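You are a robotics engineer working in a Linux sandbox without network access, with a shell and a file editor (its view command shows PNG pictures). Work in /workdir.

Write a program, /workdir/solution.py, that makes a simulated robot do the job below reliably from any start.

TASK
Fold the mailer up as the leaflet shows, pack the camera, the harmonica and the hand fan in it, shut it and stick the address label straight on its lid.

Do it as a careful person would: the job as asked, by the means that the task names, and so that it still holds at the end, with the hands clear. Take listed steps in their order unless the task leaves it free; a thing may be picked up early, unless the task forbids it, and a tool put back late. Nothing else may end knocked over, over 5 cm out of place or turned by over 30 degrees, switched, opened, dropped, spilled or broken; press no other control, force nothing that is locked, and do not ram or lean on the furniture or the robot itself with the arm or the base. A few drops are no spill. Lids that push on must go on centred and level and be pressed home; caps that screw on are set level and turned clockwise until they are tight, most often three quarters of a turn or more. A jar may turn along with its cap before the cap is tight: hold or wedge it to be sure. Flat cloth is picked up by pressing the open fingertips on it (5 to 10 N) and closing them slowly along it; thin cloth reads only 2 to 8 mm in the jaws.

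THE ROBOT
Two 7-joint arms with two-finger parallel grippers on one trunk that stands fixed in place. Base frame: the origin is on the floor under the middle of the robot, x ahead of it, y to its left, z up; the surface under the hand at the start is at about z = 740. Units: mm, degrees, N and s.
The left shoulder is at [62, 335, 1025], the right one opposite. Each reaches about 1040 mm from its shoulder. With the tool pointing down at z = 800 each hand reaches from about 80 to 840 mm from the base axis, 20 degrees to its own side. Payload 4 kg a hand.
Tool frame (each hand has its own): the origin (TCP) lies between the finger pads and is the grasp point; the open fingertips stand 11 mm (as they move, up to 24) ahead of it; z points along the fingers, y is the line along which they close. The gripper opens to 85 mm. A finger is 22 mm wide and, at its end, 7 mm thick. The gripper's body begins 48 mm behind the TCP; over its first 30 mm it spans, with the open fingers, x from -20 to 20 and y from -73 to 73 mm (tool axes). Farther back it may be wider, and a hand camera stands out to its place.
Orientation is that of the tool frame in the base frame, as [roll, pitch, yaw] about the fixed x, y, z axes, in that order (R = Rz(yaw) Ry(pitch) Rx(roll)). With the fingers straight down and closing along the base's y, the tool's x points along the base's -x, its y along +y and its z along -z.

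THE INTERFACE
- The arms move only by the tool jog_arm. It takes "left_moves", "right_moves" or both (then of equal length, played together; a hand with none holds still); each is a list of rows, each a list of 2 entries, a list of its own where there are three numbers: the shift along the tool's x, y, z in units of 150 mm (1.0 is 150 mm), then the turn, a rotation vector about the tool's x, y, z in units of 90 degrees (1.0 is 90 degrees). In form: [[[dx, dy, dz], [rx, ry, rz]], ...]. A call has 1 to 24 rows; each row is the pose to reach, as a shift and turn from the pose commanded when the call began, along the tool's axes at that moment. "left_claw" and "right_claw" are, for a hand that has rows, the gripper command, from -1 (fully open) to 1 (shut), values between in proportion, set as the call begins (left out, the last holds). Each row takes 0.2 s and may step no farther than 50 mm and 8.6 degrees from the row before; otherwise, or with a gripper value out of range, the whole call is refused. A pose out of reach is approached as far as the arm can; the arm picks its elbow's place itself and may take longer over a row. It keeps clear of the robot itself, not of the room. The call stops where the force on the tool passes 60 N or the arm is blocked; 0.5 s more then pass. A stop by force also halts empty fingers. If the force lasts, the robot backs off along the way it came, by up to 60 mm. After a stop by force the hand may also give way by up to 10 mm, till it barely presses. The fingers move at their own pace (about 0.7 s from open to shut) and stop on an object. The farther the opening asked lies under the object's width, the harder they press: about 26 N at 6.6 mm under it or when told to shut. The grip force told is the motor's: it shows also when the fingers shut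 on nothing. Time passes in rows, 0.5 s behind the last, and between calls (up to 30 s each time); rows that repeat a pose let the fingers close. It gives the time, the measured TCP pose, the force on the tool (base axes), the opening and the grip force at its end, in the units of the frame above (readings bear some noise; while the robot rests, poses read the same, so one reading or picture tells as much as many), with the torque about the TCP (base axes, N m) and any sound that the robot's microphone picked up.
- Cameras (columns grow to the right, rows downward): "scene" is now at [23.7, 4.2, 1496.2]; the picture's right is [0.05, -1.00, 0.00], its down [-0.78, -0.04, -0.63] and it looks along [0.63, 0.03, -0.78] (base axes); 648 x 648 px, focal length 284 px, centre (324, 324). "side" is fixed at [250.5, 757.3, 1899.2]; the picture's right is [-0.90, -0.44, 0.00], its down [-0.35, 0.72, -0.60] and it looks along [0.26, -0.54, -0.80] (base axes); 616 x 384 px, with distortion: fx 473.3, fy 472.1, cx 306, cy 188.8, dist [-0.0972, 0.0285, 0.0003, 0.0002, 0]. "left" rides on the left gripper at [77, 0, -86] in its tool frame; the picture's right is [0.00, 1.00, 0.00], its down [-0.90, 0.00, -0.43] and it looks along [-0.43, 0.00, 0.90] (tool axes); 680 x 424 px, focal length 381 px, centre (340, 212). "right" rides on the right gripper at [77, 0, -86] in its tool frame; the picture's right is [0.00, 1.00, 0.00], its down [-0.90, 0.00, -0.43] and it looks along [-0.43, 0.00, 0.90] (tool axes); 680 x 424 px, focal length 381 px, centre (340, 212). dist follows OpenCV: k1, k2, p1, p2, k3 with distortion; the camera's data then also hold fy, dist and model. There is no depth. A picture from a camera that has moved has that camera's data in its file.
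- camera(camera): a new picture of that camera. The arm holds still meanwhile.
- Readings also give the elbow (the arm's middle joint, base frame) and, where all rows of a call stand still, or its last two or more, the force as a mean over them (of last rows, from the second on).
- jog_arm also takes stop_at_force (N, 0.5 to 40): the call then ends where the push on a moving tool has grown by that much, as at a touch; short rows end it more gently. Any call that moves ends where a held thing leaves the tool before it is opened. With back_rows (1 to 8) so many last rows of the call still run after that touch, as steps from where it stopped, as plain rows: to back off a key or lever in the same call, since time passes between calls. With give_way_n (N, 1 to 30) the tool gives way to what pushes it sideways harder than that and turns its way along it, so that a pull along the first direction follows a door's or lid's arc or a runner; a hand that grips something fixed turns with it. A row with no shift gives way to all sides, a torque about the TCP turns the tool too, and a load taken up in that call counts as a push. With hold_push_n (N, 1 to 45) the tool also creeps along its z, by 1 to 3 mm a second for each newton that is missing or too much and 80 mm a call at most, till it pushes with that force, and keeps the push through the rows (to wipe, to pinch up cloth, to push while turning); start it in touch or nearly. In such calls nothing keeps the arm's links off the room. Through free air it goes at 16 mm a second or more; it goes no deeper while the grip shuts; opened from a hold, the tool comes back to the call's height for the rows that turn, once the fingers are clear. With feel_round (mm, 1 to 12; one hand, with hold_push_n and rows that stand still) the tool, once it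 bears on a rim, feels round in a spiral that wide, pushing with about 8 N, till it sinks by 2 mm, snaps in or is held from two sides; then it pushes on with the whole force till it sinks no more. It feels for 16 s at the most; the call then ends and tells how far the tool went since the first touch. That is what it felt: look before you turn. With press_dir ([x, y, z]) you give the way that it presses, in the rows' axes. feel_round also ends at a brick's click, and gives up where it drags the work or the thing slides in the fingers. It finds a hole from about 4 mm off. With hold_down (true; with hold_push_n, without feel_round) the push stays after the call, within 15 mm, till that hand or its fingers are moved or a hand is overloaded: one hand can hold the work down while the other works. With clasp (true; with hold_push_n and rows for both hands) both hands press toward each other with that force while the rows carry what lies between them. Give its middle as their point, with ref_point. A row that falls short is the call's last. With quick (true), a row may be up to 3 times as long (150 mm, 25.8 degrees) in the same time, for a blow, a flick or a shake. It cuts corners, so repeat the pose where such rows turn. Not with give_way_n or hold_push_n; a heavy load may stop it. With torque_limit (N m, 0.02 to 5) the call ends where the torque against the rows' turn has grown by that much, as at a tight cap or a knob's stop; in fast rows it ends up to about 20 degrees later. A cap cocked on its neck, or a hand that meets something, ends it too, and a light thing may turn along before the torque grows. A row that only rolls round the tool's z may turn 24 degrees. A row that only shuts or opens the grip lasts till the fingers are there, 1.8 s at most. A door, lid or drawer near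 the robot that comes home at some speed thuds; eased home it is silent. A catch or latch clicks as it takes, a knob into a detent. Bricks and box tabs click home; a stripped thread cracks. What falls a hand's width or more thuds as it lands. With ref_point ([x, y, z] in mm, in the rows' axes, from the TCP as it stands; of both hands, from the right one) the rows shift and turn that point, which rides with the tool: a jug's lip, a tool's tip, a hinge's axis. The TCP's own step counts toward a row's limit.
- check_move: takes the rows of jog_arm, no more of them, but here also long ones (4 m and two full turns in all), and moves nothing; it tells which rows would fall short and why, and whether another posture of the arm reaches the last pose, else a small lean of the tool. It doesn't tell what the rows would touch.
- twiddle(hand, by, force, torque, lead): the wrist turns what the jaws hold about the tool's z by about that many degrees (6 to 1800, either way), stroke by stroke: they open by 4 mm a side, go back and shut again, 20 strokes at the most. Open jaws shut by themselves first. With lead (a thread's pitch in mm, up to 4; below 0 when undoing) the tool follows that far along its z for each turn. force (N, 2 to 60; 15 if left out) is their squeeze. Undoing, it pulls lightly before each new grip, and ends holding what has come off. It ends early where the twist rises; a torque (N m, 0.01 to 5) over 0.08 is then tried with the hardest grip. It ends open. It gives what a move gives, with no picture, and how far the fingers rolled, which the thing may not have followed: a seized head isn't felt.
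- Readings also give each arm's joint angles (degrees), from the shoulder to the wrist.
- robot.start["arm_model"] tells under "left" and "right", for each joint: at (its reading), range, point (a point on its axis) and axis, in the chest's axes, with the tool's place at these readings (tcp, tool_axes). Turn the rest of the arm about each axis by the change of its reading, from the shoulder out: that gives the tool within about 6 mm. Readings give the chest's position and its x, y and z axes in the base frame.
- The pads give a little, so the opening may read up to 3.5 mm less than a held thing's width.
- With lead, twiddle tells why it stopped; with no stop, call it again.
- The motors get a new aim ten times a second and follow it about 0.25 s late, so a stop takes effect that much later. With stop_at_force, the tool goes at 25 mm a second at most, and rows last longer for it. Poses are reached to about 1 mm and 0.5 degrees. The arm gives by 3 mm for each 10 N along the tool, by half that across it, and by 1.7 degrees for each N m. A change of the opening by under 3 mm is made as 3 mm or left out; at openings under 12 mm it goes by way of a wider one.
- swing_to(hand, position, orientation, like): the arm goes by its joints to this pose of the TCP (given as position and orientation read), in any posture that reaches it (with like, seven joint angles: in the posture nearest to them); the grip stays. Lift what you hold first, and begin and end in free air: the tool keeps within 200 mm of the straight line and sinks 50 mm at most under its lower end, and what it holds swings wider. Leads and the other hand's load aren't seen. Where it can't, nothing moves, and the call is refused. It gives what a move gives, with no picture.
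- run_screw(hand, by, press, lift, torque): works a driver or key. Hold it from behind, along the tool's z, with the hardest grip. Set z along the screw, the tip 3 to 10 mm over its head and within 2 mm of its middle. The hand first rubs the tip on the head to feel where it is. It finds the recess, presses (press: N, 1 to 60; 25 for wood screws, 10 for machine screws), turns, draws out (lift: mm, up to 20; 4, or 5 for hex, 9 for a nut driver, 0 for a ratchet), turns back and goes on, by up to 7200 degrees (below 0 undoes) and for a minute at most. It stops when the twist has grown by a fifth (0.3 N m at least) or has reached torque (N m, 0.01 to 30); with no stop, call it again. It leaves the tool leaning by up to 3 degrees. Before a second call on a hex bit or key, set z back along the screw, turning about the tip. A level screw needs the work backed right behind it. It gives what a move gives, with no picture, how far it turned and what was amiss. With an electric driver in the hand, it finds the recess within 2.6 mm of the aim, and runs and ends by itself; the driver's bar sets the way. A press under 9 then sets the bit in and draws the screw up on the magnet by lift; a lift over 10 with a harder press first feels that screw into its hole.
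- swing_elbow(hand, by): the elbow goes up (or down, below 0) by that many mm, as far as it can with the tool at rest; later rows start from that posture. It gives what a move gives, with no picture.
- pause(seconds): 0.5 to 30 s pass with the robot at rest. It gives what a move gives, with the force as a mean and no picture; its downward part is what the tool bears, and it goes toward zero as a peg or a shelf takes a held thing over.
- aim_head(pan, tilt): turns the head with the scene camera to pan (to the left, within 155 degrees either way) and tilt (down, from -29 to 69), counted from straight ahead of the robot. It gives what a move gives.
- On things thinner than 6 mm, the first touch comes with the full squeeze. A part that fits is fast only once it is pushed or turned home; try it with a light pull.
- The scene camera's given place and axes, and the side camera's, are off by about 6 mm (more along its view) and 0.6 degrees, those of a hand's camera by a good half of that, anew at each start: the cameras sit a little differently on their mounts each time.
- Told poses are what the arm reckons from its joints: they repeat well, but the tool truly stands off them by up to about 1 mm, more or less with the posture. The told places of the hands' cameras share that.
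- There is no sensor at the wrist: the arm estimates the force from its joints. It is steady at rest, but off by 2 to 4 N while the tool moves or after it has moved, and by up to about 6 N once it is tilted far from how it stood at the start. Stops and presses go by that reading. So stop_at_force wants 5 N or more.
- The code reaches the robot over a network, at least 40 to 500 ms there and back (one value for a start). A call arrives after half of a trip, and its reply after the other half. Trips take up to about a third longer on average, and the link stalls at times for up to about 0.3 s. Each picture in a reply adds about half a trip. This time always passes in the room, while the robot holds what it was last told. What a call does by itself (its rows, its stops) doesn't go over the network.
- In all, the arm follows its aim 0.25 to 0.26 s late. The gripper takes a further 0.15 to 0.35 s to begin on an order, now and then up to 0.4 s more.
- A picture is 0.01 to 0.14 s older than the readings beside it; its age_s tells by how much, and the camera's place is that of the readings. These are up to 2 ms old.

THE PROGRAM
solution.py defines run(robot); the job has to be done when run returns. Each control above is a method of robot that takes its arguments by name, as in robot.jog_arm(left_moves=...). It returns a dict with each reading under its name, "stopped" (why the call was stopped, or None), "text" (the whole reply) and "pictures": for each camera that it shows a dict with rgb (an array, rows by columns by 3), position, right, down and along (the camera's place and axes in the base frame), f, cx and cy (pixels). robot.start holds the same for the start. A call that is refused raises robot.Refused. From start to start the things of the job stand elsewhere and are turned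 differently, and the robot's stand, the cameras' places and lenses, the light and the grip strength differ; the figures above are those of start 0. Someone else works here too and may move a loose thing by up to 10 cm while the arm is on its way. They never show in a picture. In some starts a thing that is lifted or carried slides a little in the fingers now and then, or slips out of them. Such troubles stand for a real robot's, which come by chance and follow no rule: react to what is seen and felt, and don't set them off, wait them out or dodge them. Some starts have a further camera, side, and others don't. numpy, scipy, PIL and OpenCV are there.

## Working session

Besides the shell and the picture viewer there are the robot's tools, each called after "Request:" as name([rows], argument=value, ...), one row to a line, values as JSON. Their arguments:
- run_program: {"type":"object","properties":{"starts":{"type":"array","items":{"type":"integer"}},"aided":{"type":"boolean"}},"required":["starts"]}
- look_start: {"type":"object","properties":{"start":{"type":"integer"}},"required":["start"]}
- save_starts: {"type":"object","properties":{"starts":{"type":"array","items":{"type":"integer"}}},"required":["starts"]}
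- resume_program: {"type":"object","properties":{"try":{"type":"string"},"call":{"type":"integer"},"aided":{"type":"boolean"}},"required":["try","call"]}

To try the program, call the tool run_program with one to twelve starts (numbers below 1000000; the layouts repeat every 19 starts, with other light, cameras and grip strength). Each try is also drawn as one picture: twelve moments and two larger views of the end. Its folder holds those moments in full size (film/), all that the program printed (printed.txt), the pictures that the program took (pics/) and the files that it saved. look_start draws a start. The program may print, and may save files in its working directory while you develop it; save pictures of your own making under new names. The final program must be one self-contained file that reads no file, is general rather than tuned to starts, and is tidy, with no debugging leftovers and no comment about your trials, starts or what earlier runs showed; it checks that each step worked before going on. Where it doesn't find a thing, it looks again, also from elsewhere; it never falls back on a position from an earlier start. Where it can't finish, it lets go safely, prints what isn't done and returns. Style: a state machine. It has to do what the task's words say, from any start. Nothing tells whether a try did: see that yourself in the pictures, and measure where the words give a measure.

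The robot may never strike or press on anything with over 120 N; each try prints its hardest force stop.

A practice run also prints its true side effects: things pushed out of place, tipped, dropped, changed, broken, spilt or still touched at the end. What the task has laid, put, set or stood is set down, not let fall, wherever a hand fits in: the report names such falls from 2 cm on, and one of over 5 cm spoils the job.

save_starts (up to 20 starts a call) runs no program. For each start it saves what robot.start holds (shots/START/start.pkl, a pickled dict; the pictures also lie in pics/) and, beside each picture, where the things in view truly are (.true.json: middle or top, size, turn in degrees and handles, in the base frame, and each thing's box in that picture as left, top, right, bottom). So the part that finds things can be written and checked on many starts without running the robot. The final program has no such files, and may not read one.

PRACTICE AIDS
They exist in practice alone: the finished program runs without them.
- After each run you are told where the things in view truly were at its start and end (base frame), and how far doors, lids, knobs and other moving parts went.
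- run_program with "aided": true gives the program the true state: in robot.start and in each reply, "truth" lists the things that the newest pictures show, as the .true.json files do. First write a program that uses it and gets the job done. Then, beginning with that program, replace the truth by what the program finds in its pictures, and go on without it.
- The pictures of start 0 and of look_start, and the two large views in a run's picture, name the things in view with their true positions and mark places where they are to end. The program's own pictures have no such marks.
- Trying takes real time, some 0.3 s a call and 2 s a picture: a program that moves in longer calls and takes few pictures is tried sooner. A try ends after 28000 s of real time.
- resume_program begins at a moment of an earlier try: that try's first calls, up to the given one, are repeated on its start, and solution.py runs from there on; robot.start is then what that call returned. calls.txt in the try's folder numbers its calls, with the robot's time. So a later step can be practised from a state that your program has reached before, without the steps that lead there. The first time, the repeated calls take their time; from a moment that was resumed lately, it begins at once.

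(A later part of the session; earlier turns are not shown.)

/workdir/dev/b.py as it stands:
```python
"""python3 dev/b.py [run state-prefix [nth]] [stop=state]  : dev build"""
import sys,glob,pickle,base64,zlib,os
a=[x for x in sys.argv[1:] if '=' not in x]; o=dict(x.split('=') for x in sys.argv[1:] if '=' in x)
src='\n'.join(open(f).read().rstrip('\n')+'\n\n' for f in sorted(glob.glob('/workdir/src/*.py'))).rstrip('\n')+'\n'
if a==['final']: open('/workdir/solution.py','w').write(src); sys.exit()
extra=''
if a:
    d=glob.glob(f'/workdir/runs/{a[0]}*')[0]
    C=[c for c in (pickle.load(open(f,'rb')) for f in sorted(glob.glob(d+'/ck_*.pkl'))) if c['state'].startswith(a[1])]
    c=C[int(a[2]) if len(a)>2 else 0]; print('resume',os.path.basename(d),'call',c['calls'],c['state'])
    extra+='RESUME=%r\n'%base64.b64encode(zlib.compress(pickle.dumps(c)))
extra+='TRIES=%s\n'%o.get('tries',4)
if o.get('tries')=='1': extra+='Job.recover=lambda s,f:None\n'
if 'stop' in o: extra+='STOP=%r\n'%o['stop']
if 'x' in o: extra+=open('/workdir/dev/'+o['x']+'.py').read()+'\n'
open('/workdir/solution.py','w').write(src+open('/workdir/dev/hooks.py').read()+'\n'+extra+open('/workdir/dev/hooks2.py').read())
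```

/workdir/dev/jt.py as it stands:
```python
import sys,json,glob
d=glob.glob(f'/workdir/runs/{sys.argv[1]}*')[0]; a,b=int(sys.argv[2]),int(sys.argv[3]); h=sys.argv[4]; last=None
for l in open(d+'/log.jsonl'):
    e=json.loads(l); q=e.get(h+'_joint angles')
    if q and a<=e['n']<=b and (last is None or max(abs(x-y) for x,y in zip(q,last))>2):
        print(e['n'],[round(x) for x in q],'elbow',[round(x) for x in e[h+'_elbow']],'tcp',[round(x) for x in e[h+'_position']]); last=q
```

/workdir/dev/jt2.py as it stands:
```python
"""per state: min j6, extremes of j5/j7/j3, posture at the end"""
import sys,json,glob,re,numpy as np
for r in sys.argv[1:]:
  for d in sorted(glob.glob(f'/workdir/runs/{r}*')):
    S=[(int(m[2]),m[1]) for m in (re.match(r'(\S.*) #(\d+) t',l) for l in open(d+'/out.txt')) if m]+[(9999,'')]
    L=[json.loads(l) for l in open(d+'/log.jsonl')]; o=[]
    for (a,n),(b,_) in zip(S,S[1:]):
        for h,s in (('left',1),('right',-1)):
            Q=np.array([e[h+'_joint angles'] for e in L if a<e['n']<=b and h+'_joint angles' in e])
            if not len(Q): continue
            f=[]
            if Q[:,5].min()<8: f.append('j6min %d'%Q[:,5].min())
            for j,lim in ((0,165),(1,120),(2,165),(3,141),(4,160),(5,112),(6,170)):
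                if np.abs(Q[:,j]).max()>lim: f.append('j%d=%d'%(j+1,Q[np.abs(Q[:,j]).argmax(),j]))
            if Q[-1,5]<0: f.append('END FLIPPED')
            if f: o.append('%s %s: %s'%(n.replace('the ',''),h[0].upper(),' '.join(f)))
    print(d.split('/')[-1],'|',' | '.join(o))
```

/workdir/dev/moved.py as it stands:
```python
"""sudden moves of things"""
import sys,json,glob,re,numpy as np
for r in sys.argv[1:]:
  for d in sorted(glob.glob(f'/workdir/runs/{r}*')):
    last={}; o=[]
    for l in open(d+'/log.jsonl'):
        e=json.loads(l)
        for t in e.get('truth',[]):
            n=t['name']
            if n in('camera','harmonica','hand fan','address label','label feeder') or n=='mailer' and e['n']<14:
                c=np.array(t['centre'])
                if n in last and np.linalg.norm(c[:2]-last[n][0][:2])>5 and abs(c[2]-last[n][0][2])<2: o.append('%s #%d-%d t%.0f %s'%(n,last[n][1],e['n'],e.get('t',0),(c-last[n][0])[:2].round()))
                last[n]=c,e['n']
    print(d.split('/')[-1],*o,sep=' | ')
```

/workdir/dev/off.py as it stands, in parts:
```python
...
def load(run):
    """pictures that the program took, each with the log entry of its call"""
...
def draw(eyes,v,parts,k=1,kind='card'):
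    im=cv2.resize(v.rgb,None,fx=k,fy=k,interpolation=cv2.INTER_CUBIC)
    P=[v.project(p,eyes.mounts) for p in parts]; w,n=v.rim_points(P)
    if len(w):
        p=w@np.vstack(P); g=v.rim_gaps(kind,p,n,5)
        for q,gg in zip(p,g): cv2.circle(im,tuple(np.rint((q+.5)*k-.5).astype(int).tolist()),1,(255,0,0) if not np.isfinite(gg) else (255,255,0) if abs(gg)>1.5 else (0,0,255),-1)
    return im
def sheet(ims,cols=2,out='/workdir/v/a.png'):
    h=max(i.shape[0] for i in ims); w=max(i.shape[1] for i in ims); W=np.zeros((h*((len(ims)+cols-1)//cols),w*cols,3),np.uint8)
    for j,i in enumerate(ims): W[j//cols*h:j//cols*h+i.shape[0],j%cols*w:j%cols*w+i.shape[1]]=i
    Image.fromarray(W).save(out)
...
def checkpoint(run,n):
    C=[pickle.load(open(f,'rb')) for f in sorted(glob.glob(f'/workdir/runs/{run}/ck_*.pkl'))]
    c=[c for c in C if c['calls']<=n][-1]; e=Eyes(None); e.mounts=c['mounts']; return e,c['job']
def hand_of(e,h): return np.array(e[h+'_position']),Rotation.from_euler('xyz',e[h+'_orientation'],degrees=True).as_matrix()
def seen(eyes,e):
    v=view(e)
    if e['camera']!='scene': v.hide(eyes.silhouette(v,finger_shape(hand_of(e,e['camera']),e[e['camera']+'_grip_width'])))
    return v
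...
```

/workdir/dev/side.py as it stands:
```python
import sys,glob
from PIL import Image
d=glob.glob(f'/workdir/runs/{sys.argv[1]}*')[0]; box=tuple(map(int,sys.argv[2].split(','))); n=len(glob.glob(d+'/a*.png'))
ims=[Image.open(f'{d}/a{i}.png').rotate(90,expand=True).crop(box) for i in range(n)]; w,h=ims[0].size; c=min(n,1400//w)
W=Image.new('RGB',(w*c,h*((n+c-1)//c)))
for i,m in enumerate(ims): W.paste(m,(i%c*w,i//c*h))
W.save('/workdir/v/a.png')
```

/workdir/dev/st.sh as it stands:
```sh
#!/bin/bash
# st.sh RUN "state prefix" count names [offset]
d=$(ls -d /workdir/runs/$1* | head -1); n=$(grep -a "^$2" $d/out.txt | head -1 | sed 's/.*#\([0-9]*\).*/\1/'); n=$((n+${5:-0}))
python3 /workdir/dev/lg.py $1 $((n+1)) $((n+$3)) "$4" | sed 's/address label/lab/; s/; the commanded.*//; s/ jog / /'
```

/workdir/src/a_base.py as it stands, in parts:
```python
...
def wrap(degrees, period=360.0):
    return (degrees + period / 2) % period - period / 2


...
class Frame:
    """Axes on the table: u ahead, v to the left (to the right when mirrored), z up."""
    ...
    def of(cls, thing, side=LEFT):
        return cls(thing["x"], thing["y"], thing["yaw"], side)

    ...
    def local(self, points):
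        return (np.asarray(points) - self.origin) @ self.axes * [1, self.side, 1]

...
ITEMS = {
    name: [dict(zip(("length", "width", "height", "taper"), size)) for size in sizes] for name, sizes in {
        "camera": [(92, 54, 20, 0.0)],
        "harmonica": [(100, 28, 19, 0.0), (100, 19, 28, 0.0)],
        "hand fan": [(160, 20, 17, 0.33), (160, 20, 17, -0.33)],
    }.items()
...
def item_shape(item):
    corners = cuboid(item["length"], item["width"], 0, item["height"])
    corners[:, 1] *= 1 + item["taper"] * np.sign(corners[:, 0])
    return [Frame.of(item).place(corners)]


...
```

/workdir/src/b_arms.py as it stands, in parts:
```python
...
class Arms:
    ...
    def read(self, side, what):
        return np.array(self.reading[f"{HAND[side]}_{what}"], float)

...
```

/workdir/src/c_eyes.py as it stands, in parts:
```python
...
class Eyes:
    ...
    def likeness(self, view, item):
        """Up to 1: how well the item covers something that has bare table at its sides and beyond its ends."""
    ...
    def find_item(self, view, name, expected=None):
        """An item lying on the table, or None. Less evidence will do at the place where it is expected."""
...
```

Request:
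run_program(starts=[1,3,4,5,6,13], aided=true)

```text
start 1: the program ran to its end; ended at 915 s after 409 calls; force stops 0; side effects: none; picture: runs/083_start1/film.png
truly, at the start (base frame, mm): mailer middle [404.0, -94.0, 741.0], turned -72.0 degrees; camera middle [464.0, -458.0, 750.0], turned 7.0 degrees; mailer inside top [408.0, -93.0, 743.0], turned -72.0 degrees; harmonica middle [351.0, -401.0, 749.0], turned -138.0 degrees; hand fan middle [656.0, -388.0, 748.0], turned -165.0 degrees; address label middle [597.0, 216.0, 815.0], turned -79.0 degrees; mailer left outer wall middle [362.0, 37.0, 741.0], turned to 0.0 degrees (shut 90.0, open 0.0); mailer left front ear middle [273.0, -1.0, 741.0], turned to -0.0 degrees (shut 90.0, open 0.0); mailer left wall top middle [351.0, 73.0, 741.0], turned to 0.0 degrees (shut 90.0, open 0.0); mailer front wall middle [311.0, -124.0, 741.0], turned to 0.0 degrees (shut 90.0, open 0.0); mailer left back ear middle [458.0, 58.0, 741.0], turned to 0.0 degrees (shut 90.0, open 0.0); mailer back wall middle [498.0, -64.0, 741.0], turned to -0.0 degrees (shut 90.0, open 0.0); mailer left inner wall middle [339.0, 109.0, 741.0], turned to 0.0 degrees (shut 90.0, open 0.0); mailer right outer wall middle [446.0, -226.0, 741.0], turned to 0.0 degrees (shut 90.0, open 0.0); mailer left lid wing middle [555.0, 78.0, 741.0], turned to 0.0 degrees (shut 90.0, open 0.0); mailer lid middle [591.0, -35.0, 741.0], turned to -0.0 degrees (shut 90.0, open 0.0)
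truly, at the end (base frame, mm): mailer middle [469.0, 9.0, 741.0], turned -90.0 degrees; camera middle [464.0, 36.0, 753.0], turned 2.0 degrees; mailer inside top [473.0, 9.0, 743.0], turned -90.0 degrees; harmonica middle [471.0, -24.0, 752.0], turned 1.0 degrees; hand fan middle [457.0, 10.0, 771.0], turned -88.0 degrees; address label middle [474.0, 13.0, 810.0], turned -90.0 degrees; mailer right wall top middle [469.0, -91.0, 810.0], turned to 92.0 degrees (shut 90.0, open 0.0); mailer left wall top middle [469.0, 109.0, 811.0], turned to 88.9 degrees (shut 90.0, open 0.0); mailer right outer wall middle [469.0, -94.0, 776.0], turned to 89.6 degrees (shut 90.0, open 0.0); mailer right lid wing middle [470.0, -81.0, 782.0], turned to 94.5 degrees (shut 90.0, open 0.0); mailer left outer wall middle [468.0, 113.0, 776.0], turned to 89.6 degrees (shut 90.0, open 0.0); mailer left lid wing middle [470.0, 99.0, 782.0], turned to 94.1 degrees (shut 90.0, open 0.0); mailer right front ear middle [434.0, -91.0, 775.0], turned to 89.6 degrees (shut 90.0, open 0.0); mailer left front ear middle [433.0, 109.0, 775.0], turned to 89.6 degrees (shut 90.0, open 0.0); mailer right inner wall middle [469.0, -87.0, 776.0], turned to 87.4 degrees (shut 90.0, open 0.0); mailer left inner wall middle [469.0, 106.0, 777.0], turned to 90.5 degrees (shut 90.0, open 0.0)
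truly, parts that move: mailer left outer wall turns from 90 (shut) to 0 (open) degrees: 0 at the start, 0 to 90.4 on the way, 89.6 at the end; mailer left front ear turns from 90 (shut) to 0 (open) degrees: -0 at the start, -78.9 to 170.6 on the way, 89.6 at the end; mailer left wall top turns from 90 (shut) to 0 (open) degrees: 0 at the start, -1.3 to 98.8 on the way, 88.9 at the end; mailer front wall turns from 90 (shut) to 0 (open) degrees: 0 at the start, 0 to 161.7 on the way, 89.4 at the end; mailer left back ear turns from 90 (shut) to 0 (open) degrees: 0 at the start, -2.1 to 90 on the way, 89.6 at the end; mailer back wall turns from 90 (shut) to 0 (open) degrees: -0 at the start, -0 to 91.1 on the way, 90.6 at the end; mailer left inner wall turns from 90 (shut) to 0 (open) degrees: 0 at the start, 0 to 109.2 on the way, 90.5 at the end; mailer right outer wall turns from 90 (shut) to 0 (open) degrees: 0 at the start, 0 to 90.4 on the way, 89.6 at the end
  #389 [470 10 0.7] err 1 1 1
  #406 [470 10 0.7] err 1 1 1
FAILS ['pack the camera: stopped in row 2 (right hand): the held thing left the tool; the comma']

start 3: the program ran to its end; ended at 914 s after 423 calls; force stops 0; side effects: none; picture: runs/083_start3/film.png
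truly, at the start (base frame, mm): mailer middle [524.0, -70.0, 741.0], turned -113.0 degrees; camera middle [361.0, -322.0, 750.0], turned 7.0 degrees; mailer inside top [528.0, -72.0, 743.0], turned -113.0 degrees; harmonica middle [659.0, -388.0, 749.0], turned 107.0 degrees; hand fan middle [545.0, -408.0, 748.0], turned -126.0 degrees; address label middle [560.0, 243.0, 815.0], turned -72.0 degrees; mailer right inner wall middle [440.0, -266.0, 741.0], turned to 0.0 degrees (shut 90.0, open 0.0); mailer right back ear middle [562.0, -227.0, 741.0], turned to 0.0 degrees (shut 90.0, open 0.0); mailer right lid wing middle [657.0, -257.0, 741.0], turned to 0.0 degrees (shut 90.0, open 0.0); mailer right wall top middle [454.0, -232.0, 741.0], turned to 0.0 degrees (shut 90.0, open 0.0); mailer left outer wall middle [579.0, 56.0, 741.0], turned to 0.0 degrees (shut 90.0, open 0.0); mailer left wall top middle [594.0, 91.0, 741.0], turned to 0.0 degrees (shut 90.0, open 0.0); mailer left front ear middle [486.0, 86.0, 741.0], turned to -0.0 degrees (shut 90.0, open 0.0); mailer right outer wall middle [469.0, -197.0, 741.0], turned to 0.0 degrees (shut 90.0, open 0.0); mailer front wall middle [434.0, -32.0, 741.0], turned to 0.0 degrees (shut 90.0, open 0.0); mailer left back ear middle [664.0, 9.0, 741.0], turned to 0.0 degrees (shut 90.0, open 0.0)
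truly, at the end (base frame, mm): mailer middle [466.0, 7.0, 741.0], turned -91.0 degrees; mailer inside top [470.0, 7.0, 743.0], turned -91.0 degrees; harmonica middle [467.0, -25.0, 752.0], turned 179.0 degrees; hand fan middle [456.0, 6.0, 771.0], turned -90.0 degrees; address label middle [466.0, 8.0, 810.0], turned -92.0 degrees; mailer right wall top middle [465.0, -93.0, 811.0], turned to 89.8 degrees (shut 90.0, open 0.0); mailer left wall top middle [468.0, 107.0, 811.0], turned to 87.6 degrees (shut 90.0, open 0.0); mailer right outer wall middle [465.0, -97.0, 776.0], turned to 89.6 degrees (shut 90.0, open 0.0); mailer right lid wing middle [466.0, -84.0, 782.0], turned to 93.5 degrees (shut 90.0, open 0.0); mailer left outer wall middle [468.0, 110.0, 776.0], turned to 89.6 degrees (shut 90.0, open 0.0); mailer left lid wing middle [469.0, 97.0, 782.0], turned to 93.5 degrees (shut 90.0, open 0.0); mailer right front ear middle [429.0, -93.0, 775.0], turned to 89.6 degrees (shut 90.0, open 0.0); mailer left front ear middle [432.0, 107.0, 775.0], turned to 89.6 degrees (shut 90.0, open 0.0); mailer right inner wall middle [465.0, -90.0, 777.0], turned to 89.6 degrees (shut 90.0, open 0.0); mailer left inner wall middle [468.0, 103.0, 777.0], turned to 91.8 degrees (shut 90.0, open 0.0); mailer right back ear middle [500.0, -94.0, 774.0], turned to 89.6 degrees (shut 90.0, open 0.0)
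truly, parts that move: mailer right inner wall turns from 90 (shut) to 0 (open) degrees: 0 at the start, -0.2 to 107.2 on the way, 89.6 at the end; mailer right back ear turns from 90 (shut) to 0 (open) degrees: 0 at the start, -2.4 to 90.4 on the way, 89.6 at the end; mailer right lid wing turns from 90 (shut) to 0 (open) degrees: 0 at the start, 0 to 165.8 on the way, 93.5 at the end; mailer right wall top turns from 90 (shut) to 0 (open) degrees: 0 at the start, -0.2 to 98.4 on the way, 89.8 at the end; mailer left outer wall turns from 90 (shut) to 0 (open) degrees: 0 at the start, 0 to 90.4 on the way, 89.6 at the end; mailer left wall top turns from 90 (shut) to 0 (open) degrees: 0 at the start, -1.4 to 95.6 on the way, 87.6 at the end; mailer left front ear turns from 90 (shut) to 0 (open) degrees: -0 at the start, -78.8 to 168.2 on the way, 89.6 at the end; mailer right outer wall turns from 90 (shut) to 0 (open) degrees: 0 at the start, 0 to 90.4 on the way, 89.6 at the end
  #403 [466 8 -0.9] err -0 1 0 Lwing=95
  #420 [466 8 -0.9] err -0 1 0 Lwing=95
FAILS []

start 4: the program ran to its end; ended at 828 s after 443 calls; force stops 0; side effects: none; picture: runs/083_start4/film.png
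truly, at the start (base frame, mm): mailer middle [546.0, -128.0, 741.0], turned -42.0 degrees; camera middle [398.0, -498.0, 750.0], turned -142.0 degrees; mailer inside top [548.0, -125.0, 743.0], turned -42.0 degrees; harmonica middle [504.0, -377.0, 749.0], turned -69.0 degrees; hand fan middle [638.0, -416.0, 748.0], turned 122.0 degrees; address label middle [385.0, 234.0, 815.0], turned -102.0 degrees; mailer left inner wall middle [386.0, 14.0, 741.0], turned to 0.0 degrees (shut 90.0, open 0.0); mailer left wall top middle [414.0, -11.0, 741.0], turned to 0.0 degrees (shut 90.0, open 0.0); mailer left outer wall middle [443.0, -36.0, 741.0], turned to 0.0 degrees (shut 90.0, open 0.0); mailer left front ear middle [385.0, -115.0, 741.0], turned to -0.0 degrees (shut 90.0, open 0.0); mailer left back ear middle [514.0, 31.0, 741.0], turned to 0.0 degrees (shut 90.0, open 0.0); label feeder middle [422.0, 226.0, 777.0], turned -102.0 degrees; mailer left lid wing middle [588.0, 97.0, 741.0], turned to 0.0 degrees (shut 90.0, open 0.0); mailer right front ear middle [577.0, -286.0, 741.0], turned to -0.0 degrees (shut 90.0, open 0.0); mailer front wall middle [480.0, -201.0, 741.0], turned to 0.0 degrees (shut 90.0, open 0.0); mailer back wall middle [611.0, -54.0, 741.0], turned to -0.0 degrees (shut 90.0, open 0.0)
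truly, at the end (base frame, mm): mailer middle [466.0, 6.0, 741.0], turned -92.0 degrees; camera middle [465.0, 31.0, 753.0], turned -1.0 degrees; mailer inside top [470.0, 6.0, 743.0], turned -92.0 degrees; harmonica middle [467.0, -29.0, 752.0], turned -2.0 degrees; hand fan middle [459.0, 8.0, 771.0], turned 89.0 degrees; address label middle [475.0, 9.0, 810.0], turned -92.0 degrees; mailer right wall top middle [463.0, -94.0, 811.0], turned to 89.3 degrees (shut 90.0, open 0.0); mailer left wall top middle [469.0, 106.0, 811.0], turned to 89.4 degrees (shut 90.0, open 0.0); label feeder middle [422.0, 226.0, 777.0], turned -102.0 degrees; mailer right outer wall middle [463.0, -98.0, 776.0], turned to 89.6 degrees (shut 90.0, open 0.0); mailer right lid wing middle [464.0, -85.0, 782.0], turned to 93.6 degrees (shut 90.0, open 0.0); mailer left outer wall middle [469.0, 109.0, 776.0], turned to 89.6 degrees (shut 90.0, open 0.0); mailer left lid wing middle [469.0, 95.0, 782.0], turned to 95.3 degrees (shut 90.0, open 0.0); mailer left front ear middle [433.0, 107.0, 775.0], turned to 89.6 degrees (shut 90.0, open 0.0); mailer right front ear middle [428.0, -93.0, 775.0], turned to 89.6 degrees (shut 90.0, open 0.0); mailer right inner wall middle [463.0, -90.0, 777.0], turned to 90.1 degrees (shut 90.0, open 0.0)
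truly, parts that move: mailer left inner wall turns from 90 (shut) to 0 (open) degrees: 0 at the start, 0 to 106.1 on the way, 90 at the end; mailer left wall top turns from 90 (shut) to 0 (open) degrees: 0 at the start, -0.9 to 99 on the way, 89.4 at the end; mailer left outer wall turns from 90 (shut) to 0 (open) degrees: 0 at the start, 0 to 90.4 on the way, 89.6 at the end; mailer left front ear turns from 90 (shut) to 0 (open) degrees: -0 at the start, -78.9 to 167.2 on the way, 89.6 at the end; mailer left back ear turns from 90 (shut) to 0 (open) degrees: 0 at the start, -2.5 to 90 on the way, 89.6 at the end; mailer left lid wing turns from 90 (shut) to 0 (open) degrees: 0 at the start, 0 to 169.7 on the way, 95.3 at the end; mailer right front ear turns from 90 (shut) to 0 (open) degrees: -0 at the start, -78.9 to 169.1 on the way, 89.6 at the end; mailer front wall turns from 90 (shut) to 0 (open) degrees: 0 at the start, 0 to 161.7 on the way, 89.4 at the end
  #423 [467 6 -1.5] err 1 -0 1 lid=86 Lwing=96
  #440 [467 6 -1.4] err 1 -0 1 lid=86 Lwing=96
FAILS ['set the front wall upright: a hand could not reach its pose']

start 5: the program ran to its end; ended at 858 s after 427 calls; force stops 1, the hardest at 60 N; side effects: none; picture: runs/083_start5/film.png
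truly, at the start (base frame, mm): mailer middle [393.0, 14.0, 741.0], turned -79.0 degrees; camera middle [378.0, -306.0, 750.0], turned -161.0 degrees; mailer inside top [397.0, 15.0, 743.0], turned -79.0 degrees; harmonica middle [539.0, -393.0, 749.0], turned -64.0 degrees; hand fan middle [581.0, -215.0, 748.0], turned -141.0 degrees; address label middle [535.0, 439.0, 815.0], turned -100.0 degrees; mailer left lid wing middle [562.0, 168.0, 741.0], turned to 0.0 degrees (shut 90.0, open 0.0); mailer left back ear middle [463.0, 159.0, 741.0], turned to 0.0 degrees (shut 90.0, open 0.0); mailer left outer wall middle [366.0, 149.0, 741.0], turned to 0.0 degrees (shut 90.0, open 0.0); mailer lid middle [585.0, 52.0, 741.0], turned to -0.0 degrees (shut 90.0, open 0.0); mailer back wall middle [490.0, 33.0, 741.0], turned to -0.0 degrees (shut 90.0, open 0.0); mailer left wall top middle [359.0, 187.0, 741.0], turned to 0.0 degrees (shut 90.0, open 0.0); mailer left inner wall middle [351.0, 223.0, 741.0], turned to 0.0 degrees (shut 90.0, open 0.0); mailer tuck flap middle [676.0, 70.0, 741.0], turned to -0.0 degrees (shut 90.0, open 0.0); label feeder middle [572.0, 432.0, 777.0], turned -100.0 degrees; mailer right inner wall middle [434.0, -195.0, 741.0], turned to 0.0 degrees (shut 90.0, open 0.0)
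truly, at the end (base frame, mm): mailer middle [461.0, 7.0, 741.0], turned -90.0 degrees; camera middle [465.0, 34.0, 753.0], turned 1.0 degrees; mailer inside top [465.0, 7.0, 743.0], turned -90.0 degrees; hand fan middle [449.0, 9.0, 770.0], turned -88.0 degrees; address label middle [462.0, 10.0, 810.0], turned -91.0 degrees; mailer left wall top middle [461.0, 107.0, 811.0], turned to 89.8 degrees (shut 90.0, open 0.0); mailer right wall top middle [461.0, -93.0, 810.0], turned to 90.4 degrees (shut 90.0, open 0.0); mailer left outer wall middle [461.0, 110.0, 776.0], turned to 89.6 degrees (shut 90.0, open 0.0); mailer right outer wall middle [461.0, -97.0, 776.0], turned to 89.6 degrees (shut 90.0, open 0.0); mailer left lid wing middle [462.0, 97.0, 782.0], turned to 94.1 degrees (shut 90.0, open 0.0); mailer right lid wing middle [462.0, -83.0, 782.0], turned to 94.2 degrees (shut 90.0, open 0.0); mailer left front ear middle [425.0, 107.0, 775.0], turned to 89.6 degrees (shut 90.0, open 0.0); mailer right front ear middle [426.0, -93.0, 775.0], turned to 89.6 degrees (shut 90.0, open 0.0); mailer left inner wall middle [461.0, 103.0, 777.0], turned to 89.6 degrees (shut 90.0, open 0.0); mailer right inner wall middle [461.0, -90.0, 776.0], turned to 89.0 degrees (shut 90.0, open 0.0); mailer right back ear middle [496.0, -93.0, 774.0], turned to 89.6 degrees (shut 90.0, open 0.0)
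truly, parts that move: mailer left lid wing turns from 90 (shut) to 0 (open) degrees: 0 at the start, 0 to 167.3 on the way, 94.1 at the end; mailer left back ear turns from 90 (shut) to 0 (open) degrees: 0 at the start, -3 to 90 on the way, 89.6 at the end; mailer left outer wall turns from 90 (shut) to 0 (open) degrees: 0 at the start, 0 to 90.4 on the way, 89.6 at the end; mailer lid turns from 90 (shut) to 0 (open) degrees: -0 at the start, -14.9 to 91.5 on the way, 91.5 at the end; mailer back wall turns from 90 (shut) to 0 (open) degrees: -0 at the start, -0 to 91.1 on the way, 90.6 at the end; mailer left wall top turns from 90 (shut) to 0 (open) degrees: 0 at the start, -1.2 to 99 on the way, 89.8 at the end; mailer left inner wall turns from 90 (shut) to 0 (open) degrees: 0 at the start, -0.1 to 106.3 on the way, 89.6 at the end; mailer tuck flap turns from 90 (shut) to 0 (open) degrees: -0 at the start, -1 to 111 on the way, 88.1 at the end
  #407 [460 7 0.5] err -1 1 0 lid=86
  #424 [460 7 0.5] err -1 -0 0
FAILS ['raise the front wall: stopped in row 7 (right hand): the force on the tool passed its limit ']

start 6: the program ran to its end; ended at 789 s after 401 calls; force stops 0; side effects: none; picture: runs/083_start6/film.png
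truly, at the start (base frame, mm): mailer middle [564.0, -92.0, 741.0], turned -84.0 degrees; camera middle [448.0, -330.0, 750.0], turned -33.0 degrees; mailer inside top [568.0, -92.0, 743.0], turned -84.0 degrees; harmonica middle [701.0, -403.0, 749.0], turned -85.0 degrees; hand fan middle [527.0, -522.0, 748.0], turned -108.0 degrees; address label middle [676.0, 193.0, 815.0], turned -89.0 degrees; mailer left front ear middle [453.0, 25.0, 741.0], turned to -0.0 degrees (shut 90.0, open 0.0); mailer front wall middle [466.0, -103.0, 741.0], turned to 0.0 degrees (shut 90.0, open 0.0); mailer left outer wall middle [549.0, 45.0, 741.0], turned to 0.0 degrees (shut 90.0, open 0.0); mailer left wall top middle [545.0, 83.0, 741.0], turned to 0.0 degrees (shut 90.0, open 0.0); mailer left inner wall middle [541.0, 120.0, 741.0], turned to 0.0 degrees (shut 90.0, open 0.0); mailer right inner wall middle [586.0, -304.0, 741.0], turned to 0.0 degrees (shut 90.0, open 0.0); mailer right front ear middle [481.0, -231.0, 741.0], turned to -0.0 degrees (shut 90.0, open 0.0); mailer right wall top middle [582.0, -267.0, 741.0], turned to 0.0 degrees (shut 90.0, open 0.0); mailer left back ear middle [647.0, 46.0, 741.0], turned to 0.0 degrees (shut 90.0, open 0.0); mailer back wall middle [662.0, -82.0, 741.0], turned to -0.0 degrees (shut 90.0, open 0.0)
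truly, at the end (base frame, mm): mailer middle [469.0, 7.0, 741.0], turned -89.0 degrees; camera middle [464.0, 33.0, 753.0], turned 1.0 degrees; mailer inside top [473.0, 7.0, 743.0], turned -89.0 degrees; harmonica middle [473.0, -27.0, 752.0], turned 1.0 degrees; hand fan middle [458.0, 8.0, 771.0], turned -87.0 degrees; address label middle [471.0, 10.0, 810.0], turned -90.0 degrees; mailer right wall top middle [469.0, -94.0, 810.0], turned to 91.0 degrees (shut 90.0, open 0.0); mailer left wall top middle [468.0, 107.0, 811.0], turned to 90.2 degrees (shut 90.0, open 0.0); mailer right outer wall middle [469.0, -97.0, 776.0], turned to 89.6 degrees (shut 90.0, open 0.0); mailer right lid wing middle [470.0, -83.0, 782.0], turned to 94.5 degrees (shut 90.0, open 0.0); mailer left outer wall middle [468.0, 110.0, 776.0], turned to 89.6 degrees (shut 90.0, open 0.0); mailer left lid wing middle [469.0, 97.0, 782.0], turned to 92.9 degrees (shut 90.0, open 0.0); mailer left front ear middle [432.0, 106.0, 775.0], turned to 89.6 degrees (shut 90.0, open 0.0); mailer right inner wall middle [469.0, -90.0, 776.0], turned to 88.4 degrees (shut 90.0, open 0.0); mailer left inner wall middle [468.0, 103.0, 776.0], turned to 89.2 degrees (shut 90.0, open 0.0); mailer right back ear middle [504.0, -93.0, 774.0], turned to 89.6 degrees (shut 90.0, open 0.0)
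truly, parts that move: mailer left front ear turns from 90 (shut) to 0 (open) degrees: -0 at the start, -78.8 to 170.6 on the way, 89.6 at the end; mailer front wall turns from 90 (shut) to 0 (open) degrees: 0 at the start, 0 to 161.5 on the way, 89.4 at the end; mailer left outer wall turns from 90 (shut) to 0 (open) degrees: 0 at the start, 0 to 90.4 on the way, 89.6 at the end; mailer left wall top turns from 90 (shut) to 0 (open) degrees: 0 at the start, -1.2 to 99 on the way, 90.2 at the end; mailer left inner wall turns from 90 (shut) to 0 (open) degrees: 0 at the start, -0.1 to 106.6 on the way, 89.2 at the end; mailer right inner wall turns from 90 (shut) to 0 (open) degrees: 0 at the start, -0.2 to 106.2 on the way, 88.4 at the end; mailer right front ear turns from 90 (shut) to 0 (open) degrees: -0 at the start, -78.8 to 168.4 on the way, 89.6 at the end; mailer right wall top turns from 90 (shut) to 0 (open) degrees: 0 at the start, -0.1 to 99 on the way, 91 at the end
  #381 [470 7 0.5] err 2 1 -1 lid=85
  #398 [470 8 0.5] err 1 1 -1 lid=85
FAILS []

start 13: the program ran to its end; ended at 793 s after 425 calls; force stops 0; side effects: none; picture: runs/083_start13/film.png
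truly, at the start (base frame, mm): mailer middle [505.0, -29.0, 741.0], turned -90.0 degrees; camera middle [814.0, -415.0, 750.0], turned 115.0 degrees; mailer inside top [509.0, -29.0, 743.0], turned -90.0 degrees; harmonica middle [621.0, -341.0, 749.0], turned -19.0 degrees; hand fan middle [853.0, -231.0, 748.0], turned -142.0 degrees; address label middle [713.0, 365.0, 815.0], turned -94.0 degrees; mailer right inner wall middle [504.0, -242.0, 741.0], turned to 0.0 degrees (shut 90.0, open 0.0); mailer left outer wall middle [506.0, 109.0, 741.0], turned to 0.0 degrees (shut 90.0, open 0.0); mailer right wall top middle [504.0, -205.0, 741.0], turned to 0.0 degrees (shut 90.0, open 0.0); mailer left wall top middle [506.0, 147.0, 741.0], turned to 0.0 degrees (shut 90.0, open 0.0); mailer left inner wall middle [507.0, 184.0, 741.0], turned to 0.0 degrees (shut 90.0, open 0.0); mailer left back ear middle [603.0, 99.0, 741.0], turned to 0.0 degrees (shut 90.0, open 0.0); mailer right outer wall middle [505.0, -167.0, 741.0], turned to 0.0 degrees (shut 90.0, open 0.0); mailer right front ear middle [407.0, -157.0, 741.0], turned to -0.0 degrees (shut 90.0, open 0.0); mailer left front ear middle [409.0, 100.0, 741.0], turned to -0.0 degrees (shut 90.0, open 0.0); mailer right back ear middle [602.0, -159.0, 741.0], turned to 0.0 degrees (shut 90.0, open 0.0)
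truly, at the end (base frame, mm): mailer middle [479.0, 7.0, 741.0], turned -91.0 degrees; camera middle [474.0, 34.0, 753.0], turned 180.0 degrees; mailer inside top [483.0, 7.0, 743.0], turned -91.0 degrees; harmonica middle [480.0, -26.0, 752.0], turned 0.0 degrees; hand fan middle [471.0, 5.0, 771.0], turned -92.0 degrees; address label middle [476.0, 8.0, 810.0], turned -91.0 degrees; mailer right wall top middle [478.0, -93.0, 811.0], turned to 88.2 degrees (shut 90.0, open 0.0); mailer left wall top middle [480.0, 107.0, 811.0], turned to 90.0 degrees (shut 90.0, open 0.0); mailer right outer wall middle [478.0, -96.0, 776.0], turned to 89.6 degrees (shut 90.0, open 0.0); mailer right lid wing middle [479.0, -83.0, 782.0], turned to 95.1 degrees (shut 90.0, open 0.0); mailer left outer wall middle [480.0, 111.0, 776.0], turned to 89.6 degrees (shut 90.0, open 0.0); mailer left lid wing middle [481.0, 97.0, 782.0], turned to 95.4 degrees (shut 90.0, open 0.0); mailer right front ear middle [442.0, -93.0, 775.0], turned to 89.6 degrees (shut 90.0, open 0.0); mailer left front ear middle [444.0, 108.0, 775.0], turned to 89.6 degrees (shut 90.0, open 0.0); mailer right inner wall middle [478.0, -89.0, 777.0], turned to 91.2 degrees (shut 90.0, open 0.0); mailer left inner wall middle [480.0, 103.0, 777.0], turned to 89.4 degrees (shut 90.0, open 0.0)
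truly, parts that move: mailer right inner wall turns from 90 (shut) to 0 (open) degrees: 0 at the start, -0.5 to 105.3 on the way, 91.2 at the end; mailer left outer wall turns from 90 (shut) to 0 (open) degrees: 0 at the start, 0 to 90.4 on the way, 89.6 at the end; mailer right wall top turns from 90 (shut) to 0 (open) degrees: 0 at the start, 0 to 98.8 on the way, 88.2 at the end; mailer left wall top turns from 90 (shut) to 0 (open) degrees: 0 at the start, -1.1 to 98.4 on the way, 90 at the end; mailer left inner wall turns from 90 (shut) to 0 (open) degrees: 0 at the start, 0 to 106.6 on the way, 89.4 at the end; mailer left back ear turns from 90 (shut) to 0 (open) degrees: 0 at the start, -2.1 to 90 on the way, 89.6 at the end; mailer right outer wall turns from 90 (shut) to 0 (open) degrees: 0 at the start, 0 to 90.4 on the way, 89.6 at the end; mailer right front ear turns from 90 (shut) to 0 (open) degrees: -0 at the start, -78.3 to 169 on the way, 89.6 at the end
  #405 [480 7 0.2] err 1 -0 0 Lwing=101(95) Rwing=95
  #422 [480 7 0.1] err 1 -0 1 Lwing=101(95) Rwing=95
FAILS ['raise the right wall: a side wall does not stay up']
```

```bash
cd /workdir; cat > dev/ends.py <<'E'
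"""python3 dev/ends.py RUN : the end views of each try"""
import sys,glob,cv2,numpy as np
ims=[]
for d in sorted(d for r in sys.argv[1:] for d in glob.glob(f'/workdir/runs/{r}_*')):
    f=sorted(glob.glob(d+'/pics/*_scene.png'),key=lambda f:int(f.split('/')[-1].split('_')[0]))[-1]; a=cv2.imread(f)
    g=sorted(glob.glob(d+'/pics/*_right.png'),key=lambda f:int(f.split('/')[-1].split('_')[0]))[-1]; b=cv2.imread(g)
    a=cv2.resize(a[150:470,60:590],(331,200)); b=cv2.resize(b[40:300,190:490],(231,200))
    im=np.hstack([a,b]); cv2.putText(im,d.split('/')[-1],(4,16),0,.55,(0,255,255),2); ims.append(im)
while len(ims)%2: ims.append(ims[0]*0)
cv2.imwrite('/workdir/v/a.png',np.vstack([np.hstack(ims[i:i+2]) for i in range(0,len(ims),2)]))
E
python3 dev/ends.py 083; bash dev/st.sh 083_start1 "pack the camera" 14 "camera" | cut -c1-140; echo; bash dev/st.sh 083_start5 "raise the front" 9 "front" | cut -c1-150; echo;  bash dev/st.sh 083_start4 "set the front" 16 "front" | cut -c1-230; echo; grep -A6 "raise the left wall" runs/083_start13/out.txt;  bash dev/st.sh 083_start13 "raise the right" 18 "Router,Rtop,Rinner" | cut -c1-150
```

```text
232 R(-20 -88 45) w32.4 f(-0 -0 1) M(-2 1 2 0) camera(262 -454 10 108) stopped in row 2 (right hand): the held thing left the tool
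233 R(-20 -88 45) w32.4 f(-1 0 4) M(-1 1 1 0) camera(262 -454 10 108) 
234 R(-15 -89 30) w39.3 f(-1 2 3) M(-1 1 2 0) camera(262 -454 10 108) 
235 L(-65 48 42) w2.7 f(-1 -0 2) R(-15 -94 32) w26.4 f(1 2 1) M(-1 0 2 -1) camera(262 -454 10 108) stopped in row 7 (right hand): the held t
236 R(-15 -94 32) w29.7 f(0 3 2) M(-1 0 2 -1) camera(262 -454 10 108) 
237 R(-16 -97 35) w21.6 f(1 5 1) M(-2 -2 3 -1) camera(262 -454 10 108) 
238 L(-66 47 43) w3.3 f(-2 -0 3) R(-17 -107 43) w21.6 f(-1 3 -0) M(-2 -2 4 -1) camera(262 -454 10 108) 
239 L(-65 49 42) w2.7 f(1 1 0) R(-15 -102 30) w17.1 f(-0 1 1) M(-2 0 2 0) camera(262 -454 10 108) heard: click, click stopped in row 13 (rig
240 M(-2 1 2 0) camera(262 -454 10 108) 
241 R(-15 -101 31) w39.9 f(-0 1 1) M(-1 1 2 0) camera(262 -454 10 108) 
242 R(-25 -92 101) w39.9 f(-1 1 0) M(-1 1 2 0) camera(262 -454 10 108) 
243 R(-50 -211 300) w0.0 f(2 0 1) M(-1 0 2 0) camera(262 -454 10 108) 

27 L(-118 35 47) w38.0 f(1 1 0) R(35 21 39) w0.0 f(1 -5 3) M(0 -0 1 -1) front=0 
29 M(0 -0 1 -1) front=0 
30 R(35 20 5) w0.0 f(-4 -11 39) M(0 -0 1 -1) front=0 
31 R(35 20 5) w0.0 f(2 -1 36) M(0 -0 1 -1) front=0 
32 L(-118 35 0) w38.0 f(-0 2 6) M(0 -0 1 -1) front=-0 
33 L(-112 35 0) w36.8 f(-1 3 3) R(36 21 7) w1.6 f(1 -6 2) M(5 -1 1 -2) front=0 stopped in row 7 (right hand): the force on the tool passed its limit a
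34 L(-118 35 68) w37.2 f(0 0 -0) R(36 20 6) w0.0 f(1 -6 4) M(5 -1 1 -2) front=0 
35 R(36 -28 56) w0.0 f(2 -6 1) M(5 -1 1 -2) front=0 

94 L(28 -0 40) w0.0 f(-1 2 -0) M(-2 -1 1 0) front=62 
95 L(28 -0 5) w0.0 f(-6 8 22) M(-2 -1 1 0) front=62 
96 L(28 -0 5) w0.0 f(-1 1 19) M(-2 -1 1 0) front=62 
98 R(-82 -192 142) w0.0 f(-0 1 0) M(-0 -2 1 0) front=62 
99 R(-90 -190 129) w0.0 f(-0 -0 2) M(-0 -2 1 0) front=62 
100 R(-108 -64 112) w0.0 f(-0 0 1) M(-0 -2 1 0) front=62  right hand out of reach, approached as far as the arm can: row 11 (row 11: joint 1, 4, 7 at its end (1 is at the shoulder); short by 4.0 mm and 2.0 degrees)
101 R(-107 -64 112) w0.0 f(-0 0 -0) M(-0 -2 1 0) front=62  right hand out of reach, approached as far as the arm can: row 1 (row 1: joint 1, 4, 7 at its end (1 is at the shoulder); short by 25.0 mm and 5.0 degrees)
102 M(-0 -2 1 0) front=62  right hand out of reach, approached as far as the arm can: row 1 (row 1: joint 1, 4, 7 at its end (1 is at the shoulder); short by 38.0 mm and 8.0 degrees)
103 M(-0 -2 1 0) front=62  right hand out of reach, approached as far as the arm can: row 1 (row 1: joint 1, 4, 7 at its end (1 is at the shoulder); short by 38.0 mm and 8.0 degrees)
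104 L(22 49 46) w0.0 f(-1 3 -1) M(-3 7 1 0) front=62 
105 L(27 46 58) w0.0 f(-2 2 -2) M(-3 7 1 0) front=62 
106 R(-127 -66 178) w0.0 f(-0 -0 -1) M(-3 7 1 0) front=62 
107 L(-69 205 299) w0.0 f(-0 2 -1) R(-35 -159 289) w0.0 f(-1 0 0) M(-3 7 1 0) 
108 L(-69 205 299) w0.0 f(-2 2 -2) R(23 -216 298) w0.0 f(-2 1 1) M(-3 7 1 0) 

raise the left wall #122 t245
  #133 [501 12 5.4] err -1 0 0 back=60 LfE=90(95) RfE=90(96) LbE=73 RbE=68 Rwing=6 Louter=44
raise the right wall #133 t267
  #139 [503 11 5.7] err 1 -1 1 back=60 LfE=90(95) RfE=90(96) LbE=72 RbE=68 Rwing=7 Louter=44
  #154 [507 5 6.1] err 2 -1 0 back=61 LfE=90(95) RfE=90(96) LbE=72 RbE=68 Rwing=7 Louter=42
  TROUBLE #154 a side wall does not stay up
  #162 [507 5 6.2] err 2 -1 0 back=60 flap=-3(-0) LfE=90(95) RfE=90(96) LbE=72 RbE=71 Rwing=8 Louter=41
134 R(-63 -58 44) w44.7 f(1 0 2) M(1 -0 1 -0) Router=1 Rtop=1 Rinner=1 
135 R(-64 -76 111) w44.7 f(1 1 1) M(1 -0 1 -0) Router=1 Rtop=1 Rinner=1 
136 R(-45 -212 300) w0.0 f(1 2 2) M(1 -0 1 -0) Rinner=1 
140 L(-66 55 80) w39.9 f(0 3 1) M(-1 1 1 -1) 
141 L(-65 55 43) w39.9 f(1 2 1) M(-1 1 1 -1) 
142 L(-66 55 42) w2.7 f(0 2 2) M(-1 1 2 0) 
143 L(-64 55 43) w2.7 f(1 2 2) M(-1 1 2 0) 
144 R(-0 -277 140) w0.0 f(1 0 2) M(-1 1 2 0) Rinner=1 Rtop=1 
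145 L(-65 72 56) w2.7 f(-0 2 3) M(-0 5 19 0) Rinner=1 Rtop=1 
146 L(-65 76 54) w2.7 f(-0 7 0) R(2 -208 60) w0.0 f(3 -5 4) M(-1 18 4 0) Rinner=15 Rtop=16 Router=6 
147 L(-63 55 49) w2.7 f(0 5 15) R(-8 -210 61) w0.0 f(2 0 1) M(2 -5 2 0) Rinner=-0 Rtop=1 Router=0 
148 R(-20 -115 123) w0.0 f(1 0 0) M(2 -5 2 0) Router=0 
149 pau M(2 -5 2 0) Router=0 
150 L(-63 55 49) w2.7 f(1 4 14) R(-8 -211 59) w0.0 f(1 -1 1) M(2 -5 2 0) Rinner=-0 Rtop=1 Router=0 
151 R(-7 -261 93) w0.0 f(1 1 2) M(2 -5 2 0) Rinner=-0 Rtop=1 
```

View /workdir/v/a.png

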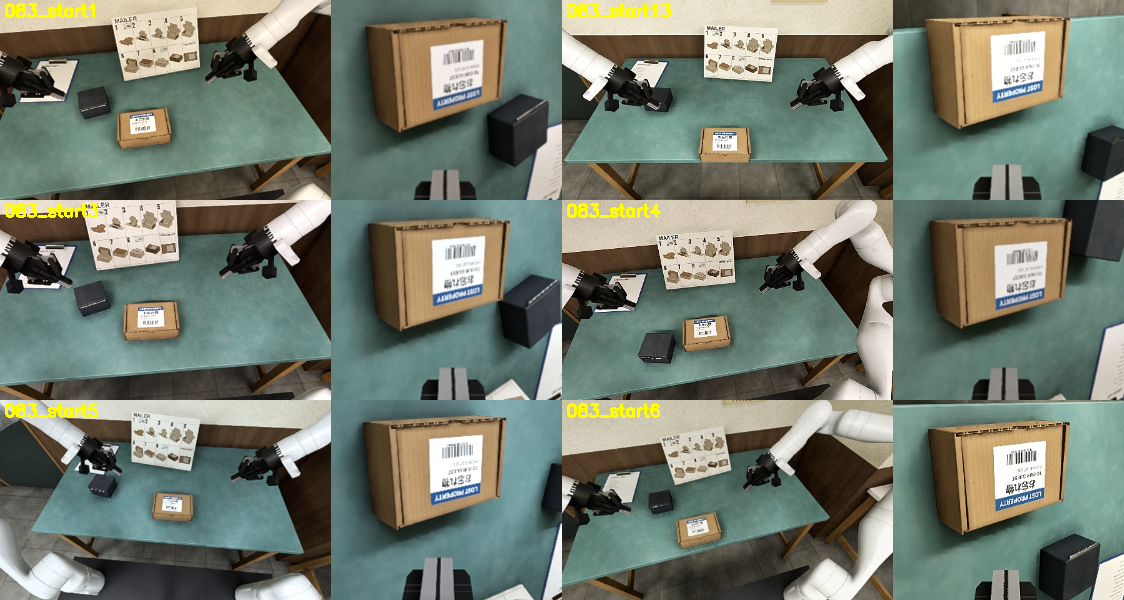

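```bash
cd /workdir; grep -a -A8 "^press the walls" runs/083_start1/out.txt | cut -c1-150; python3 dev/lg.py 083_start1_ 1 1 2>/dev/null; sed -i 's#runs/$1\* | head -1#runs/$1 /workdir/runs/$1* 2>/dev/null | sort | head -1#' dev/st.sh; sed -i "s#d=glob.glob(f'/workdir/runs/{sys.argv\[1\]}\*')\[0\]#d=sorted(glob.glob(f'/workdir/runs/{sys.argv[1]}*'))[0]#" dev/*.py; sed -i "s#d=glob.glob(f'/workdir/runs/{a\[0\]}\*')\[0\]#d=sorted(glob.glob(f'/workdir/runs/{a[0]}*'))[0]#" dev/b.py; bash dev/st.sh 083_start1 "pack the camera" 14 "camera" | cut -c1-140; grep -n "glob.glob" dev/jt.py dev/jt2.py dev/moved.py dev/side.py | cut -c1-140
```

```text
press the walls home #211 t492
  #218 [461 10 -0.0] err 1 1 -0 lid=-14 Rwing=6 Ltop=90(80) Rtop=90(83) Linner=90(99) Rinner=90(97)
  #231 [461 10 -0.1] err 1 1 -0 lid=-15 Rwing=5
pack the camera #231 t525
  TROUBLE #239 stopped in row 2 (right hand): the held thing left the tool; the commanded pose is now the measured one
  #247 [461 10 -0.1] err 1 1 -0 lid=-16 Rwing=5
pack the camera #247 t556
  #265 [461 10 -0.1] err 1 1 -0 lid=-16 Rwing=5
pack the harmonica #265 t595
232 R(41 -469 136) w85.3 f(0 -1 2) M(-1 -1 1 0) camera(3 -468 10 7) 
233 M(-1 -1 1 0) camera(3 -468 10 7) 
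235 R(8 -466 51) w85.3 f(-0 -2 1) M(-1 -1 1 0) camera(3 -468 10 7) 
237 R(8 -466 12) w85.3 f(-0 -3 3) M(-1 -1 1 0) camera(3 -468 10 7) 
238 R(8 -466 3) w54.1 f(-1 -3 4) M(-1 -1 1 0) camera(2 -467 10 7) 
239 R(8 -466 50) w42.1 f(1 -1 3) M(-1 -1 1 0) camera(2 -467 10 -1) stopped in row 2 (right hand): the held thing left the tool
240 L(-25 260 354) w0.0 f(-1 -1 -2) R(8 -466 49) w0.0 f(0 -1 1) M(-1 -1 1 0) camera(2 -467 10 -1) 
241 R(8 -466 49) w29.9 f(-0 -2 1) M(-1 -1 1 0) camera(2 -467 10 -1) 
242 R(7 -466 119) w29.9 f(0 -2 -0) M(-1 -1 1 0) camera(2 -467 10 -1) 
243 L(-25 215 300) w0.0 f(-3 0 -2) R(-20 -247 296) w0.0 f(-1 -1 -0) M(-1 -1 1 0) camera(2 -467 10 -1) 
244 R(-25 -215 300) w0.0 f(-1 -2 2) M(-1 -1 1 0) camera(2 -467 10 -1) 
dev/jt.py:2:d=sorted(glob.glob(f'/workdir/runs/{sys.argv[1]}*'))[0]; a,b=int(sys.argv[2]),int(sys.argv[3]); h=sys.argv[4]; last=None
dev/jt2.py:4:  for d in sorted(glob.glob(f'/workdir/runs/{r}*')):
dev/moved.py:4:  for d in sorted(glob.glob(f'/workdir/runs/{r}*')):
dev/side.py:3:d=sorted(glob.glob(f'/workdir/runs/{sys.argv[1]}*'))[0]; box=tuple(map(int,sys.argv[2].split(','))); n=len(glob.glob(d+'/a*.pn
```

```bash
cd /workdir; cat > dev/t_items.py <<'E'
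exec(open('/workdir/dev/off.py').read())
for d in sorted(glob.glob(f'/workdir/runs/{sys.argv[1]}*')):
    run=os.path.basename(d); cams,L=load(run); out=[]; TT={}
    for e in cams:
        if e['camera']!='right' or e['right_grip_width']<50 or e['right_position'][2]>930: continue
        eyes,job=checkpoint(run,e['n']); v=seen(eyes,e); h=hand_of(e,'right')
        T=[t for t in e.get('truth',[]) if t['name'] in ITEMS]; t=min(T,key=lambda t:np.linalg.norm(np.array(t['centre'])-h[0]-h[1]@[-30,0,100])); name=t['name']
        P={'x':t['centre'][0],'y':t['centre'][1],'yaw':t['yaw']}
        if e['right_position'][2]<830: out.append('low %.2f|'%eyes.likeness(v,it)); continue
        it=eyes.find_item(v,name,{**P,**ITEMS[name][0]})
        if it: out.append('%s %.2f (%.0f %.0f %.0f)'%(name[:3],eyes.likeness(v,it),*Frame.of(P).local([it['x'],it['y'],0])[:2],wrap(it['yaw']-t['yaw'],180)))
        else: out.append(name[:3]+' -')
    print(run[4:],' '.join(out))
E
python3 dev/t_items.py 083
```

```text
start1 cam 0.73 (-5 1 0) low 0.70| cam 0.72 (-5 1 0) low 0.78| har 0.91 (-0 -1 0) low 0.87| han 0.92 (-0 -1 0) low 0.89|
start13 cam 0.81 (4 1 1) low 0.78| har 0.96 (0 -1 0) low 0.92| han 0.93 (-1 1 0) low 0.92|
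start3 cam 0.63 (-5 1 -0) low 0.43| cam 0.65 (-6 1 0) low 0.47| har 0.95 (1 1 1) low 0.93| han 0.95 (-2 -1 -0) low 0.92|
start4 har 0.96 (0 1 0) low 0.94| han 0.97 (-2 -1 0) low 0.95| cam 0.74 (5 1 -0) low 0.74| har 0.97 (1 1 -0) low 0.94| han 0.97 (-2 -1 0) low 0.95|
start5 han 0.93 (1 -2 1) low 0.85| cam 0.82 (5 -1 -0) low 0.78| har 0.97 (-0 -1 1) low -0.00| har 0.94 (-1 0 2) har 0.97 (-1 -1 -0) low 0.95| han 0.94 (0 -2 0) low 0.92|
start6 cam 0.82 (-4 0 0) low 0.79| cam 0.81 (-4 1 -0) low 0.73| har 0.96 (1 0 -0) low 0.91| han 0.95 (-0 2 -0) low 0.92|
```

```bash
cd /workdir; cat > dev/t_cam.py <<'E'
exec(open('/workdir/dev/off.py').read())
ims=[]
for run in ('083_start3','083_start1','083_start5'):
    cams,L=load(run); k=0
    for e in cams:
        if e['camera']!='right' or e['right_grip_width']<50 or e['right_position'][2]>930: continue
        eyes,job=checkpoint(run,e['n']); v=seen(eyes,e); h=hand_of(e,'right')
        T=[t for t in e.get('truth',[]) if t['name'] in ITEMS]; t=min(T,key=lambda t:np.linalg.norm(np.array(t['centre'])-h[0]-h[1]@[-30,0,100])); name=t['name']
        if name!='camera' or k>=2: continue
        k+=1; P={'x':t['centre'][0],'y':t['centre'][1],'yaw':t['yaw'],**ITEMS[name][0]}
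        im=draw(eyes,v,item_shape(P),1,'item'); ims+=[im[40:380,170:510],np.dstack([np.nan_to_num(v.other,nan=.5)*255]*3).astype('u1')[40:380,170:510]]
sheet(ims,4)
E
python3 dev/t_cam.py
```

```text
(no output)
```

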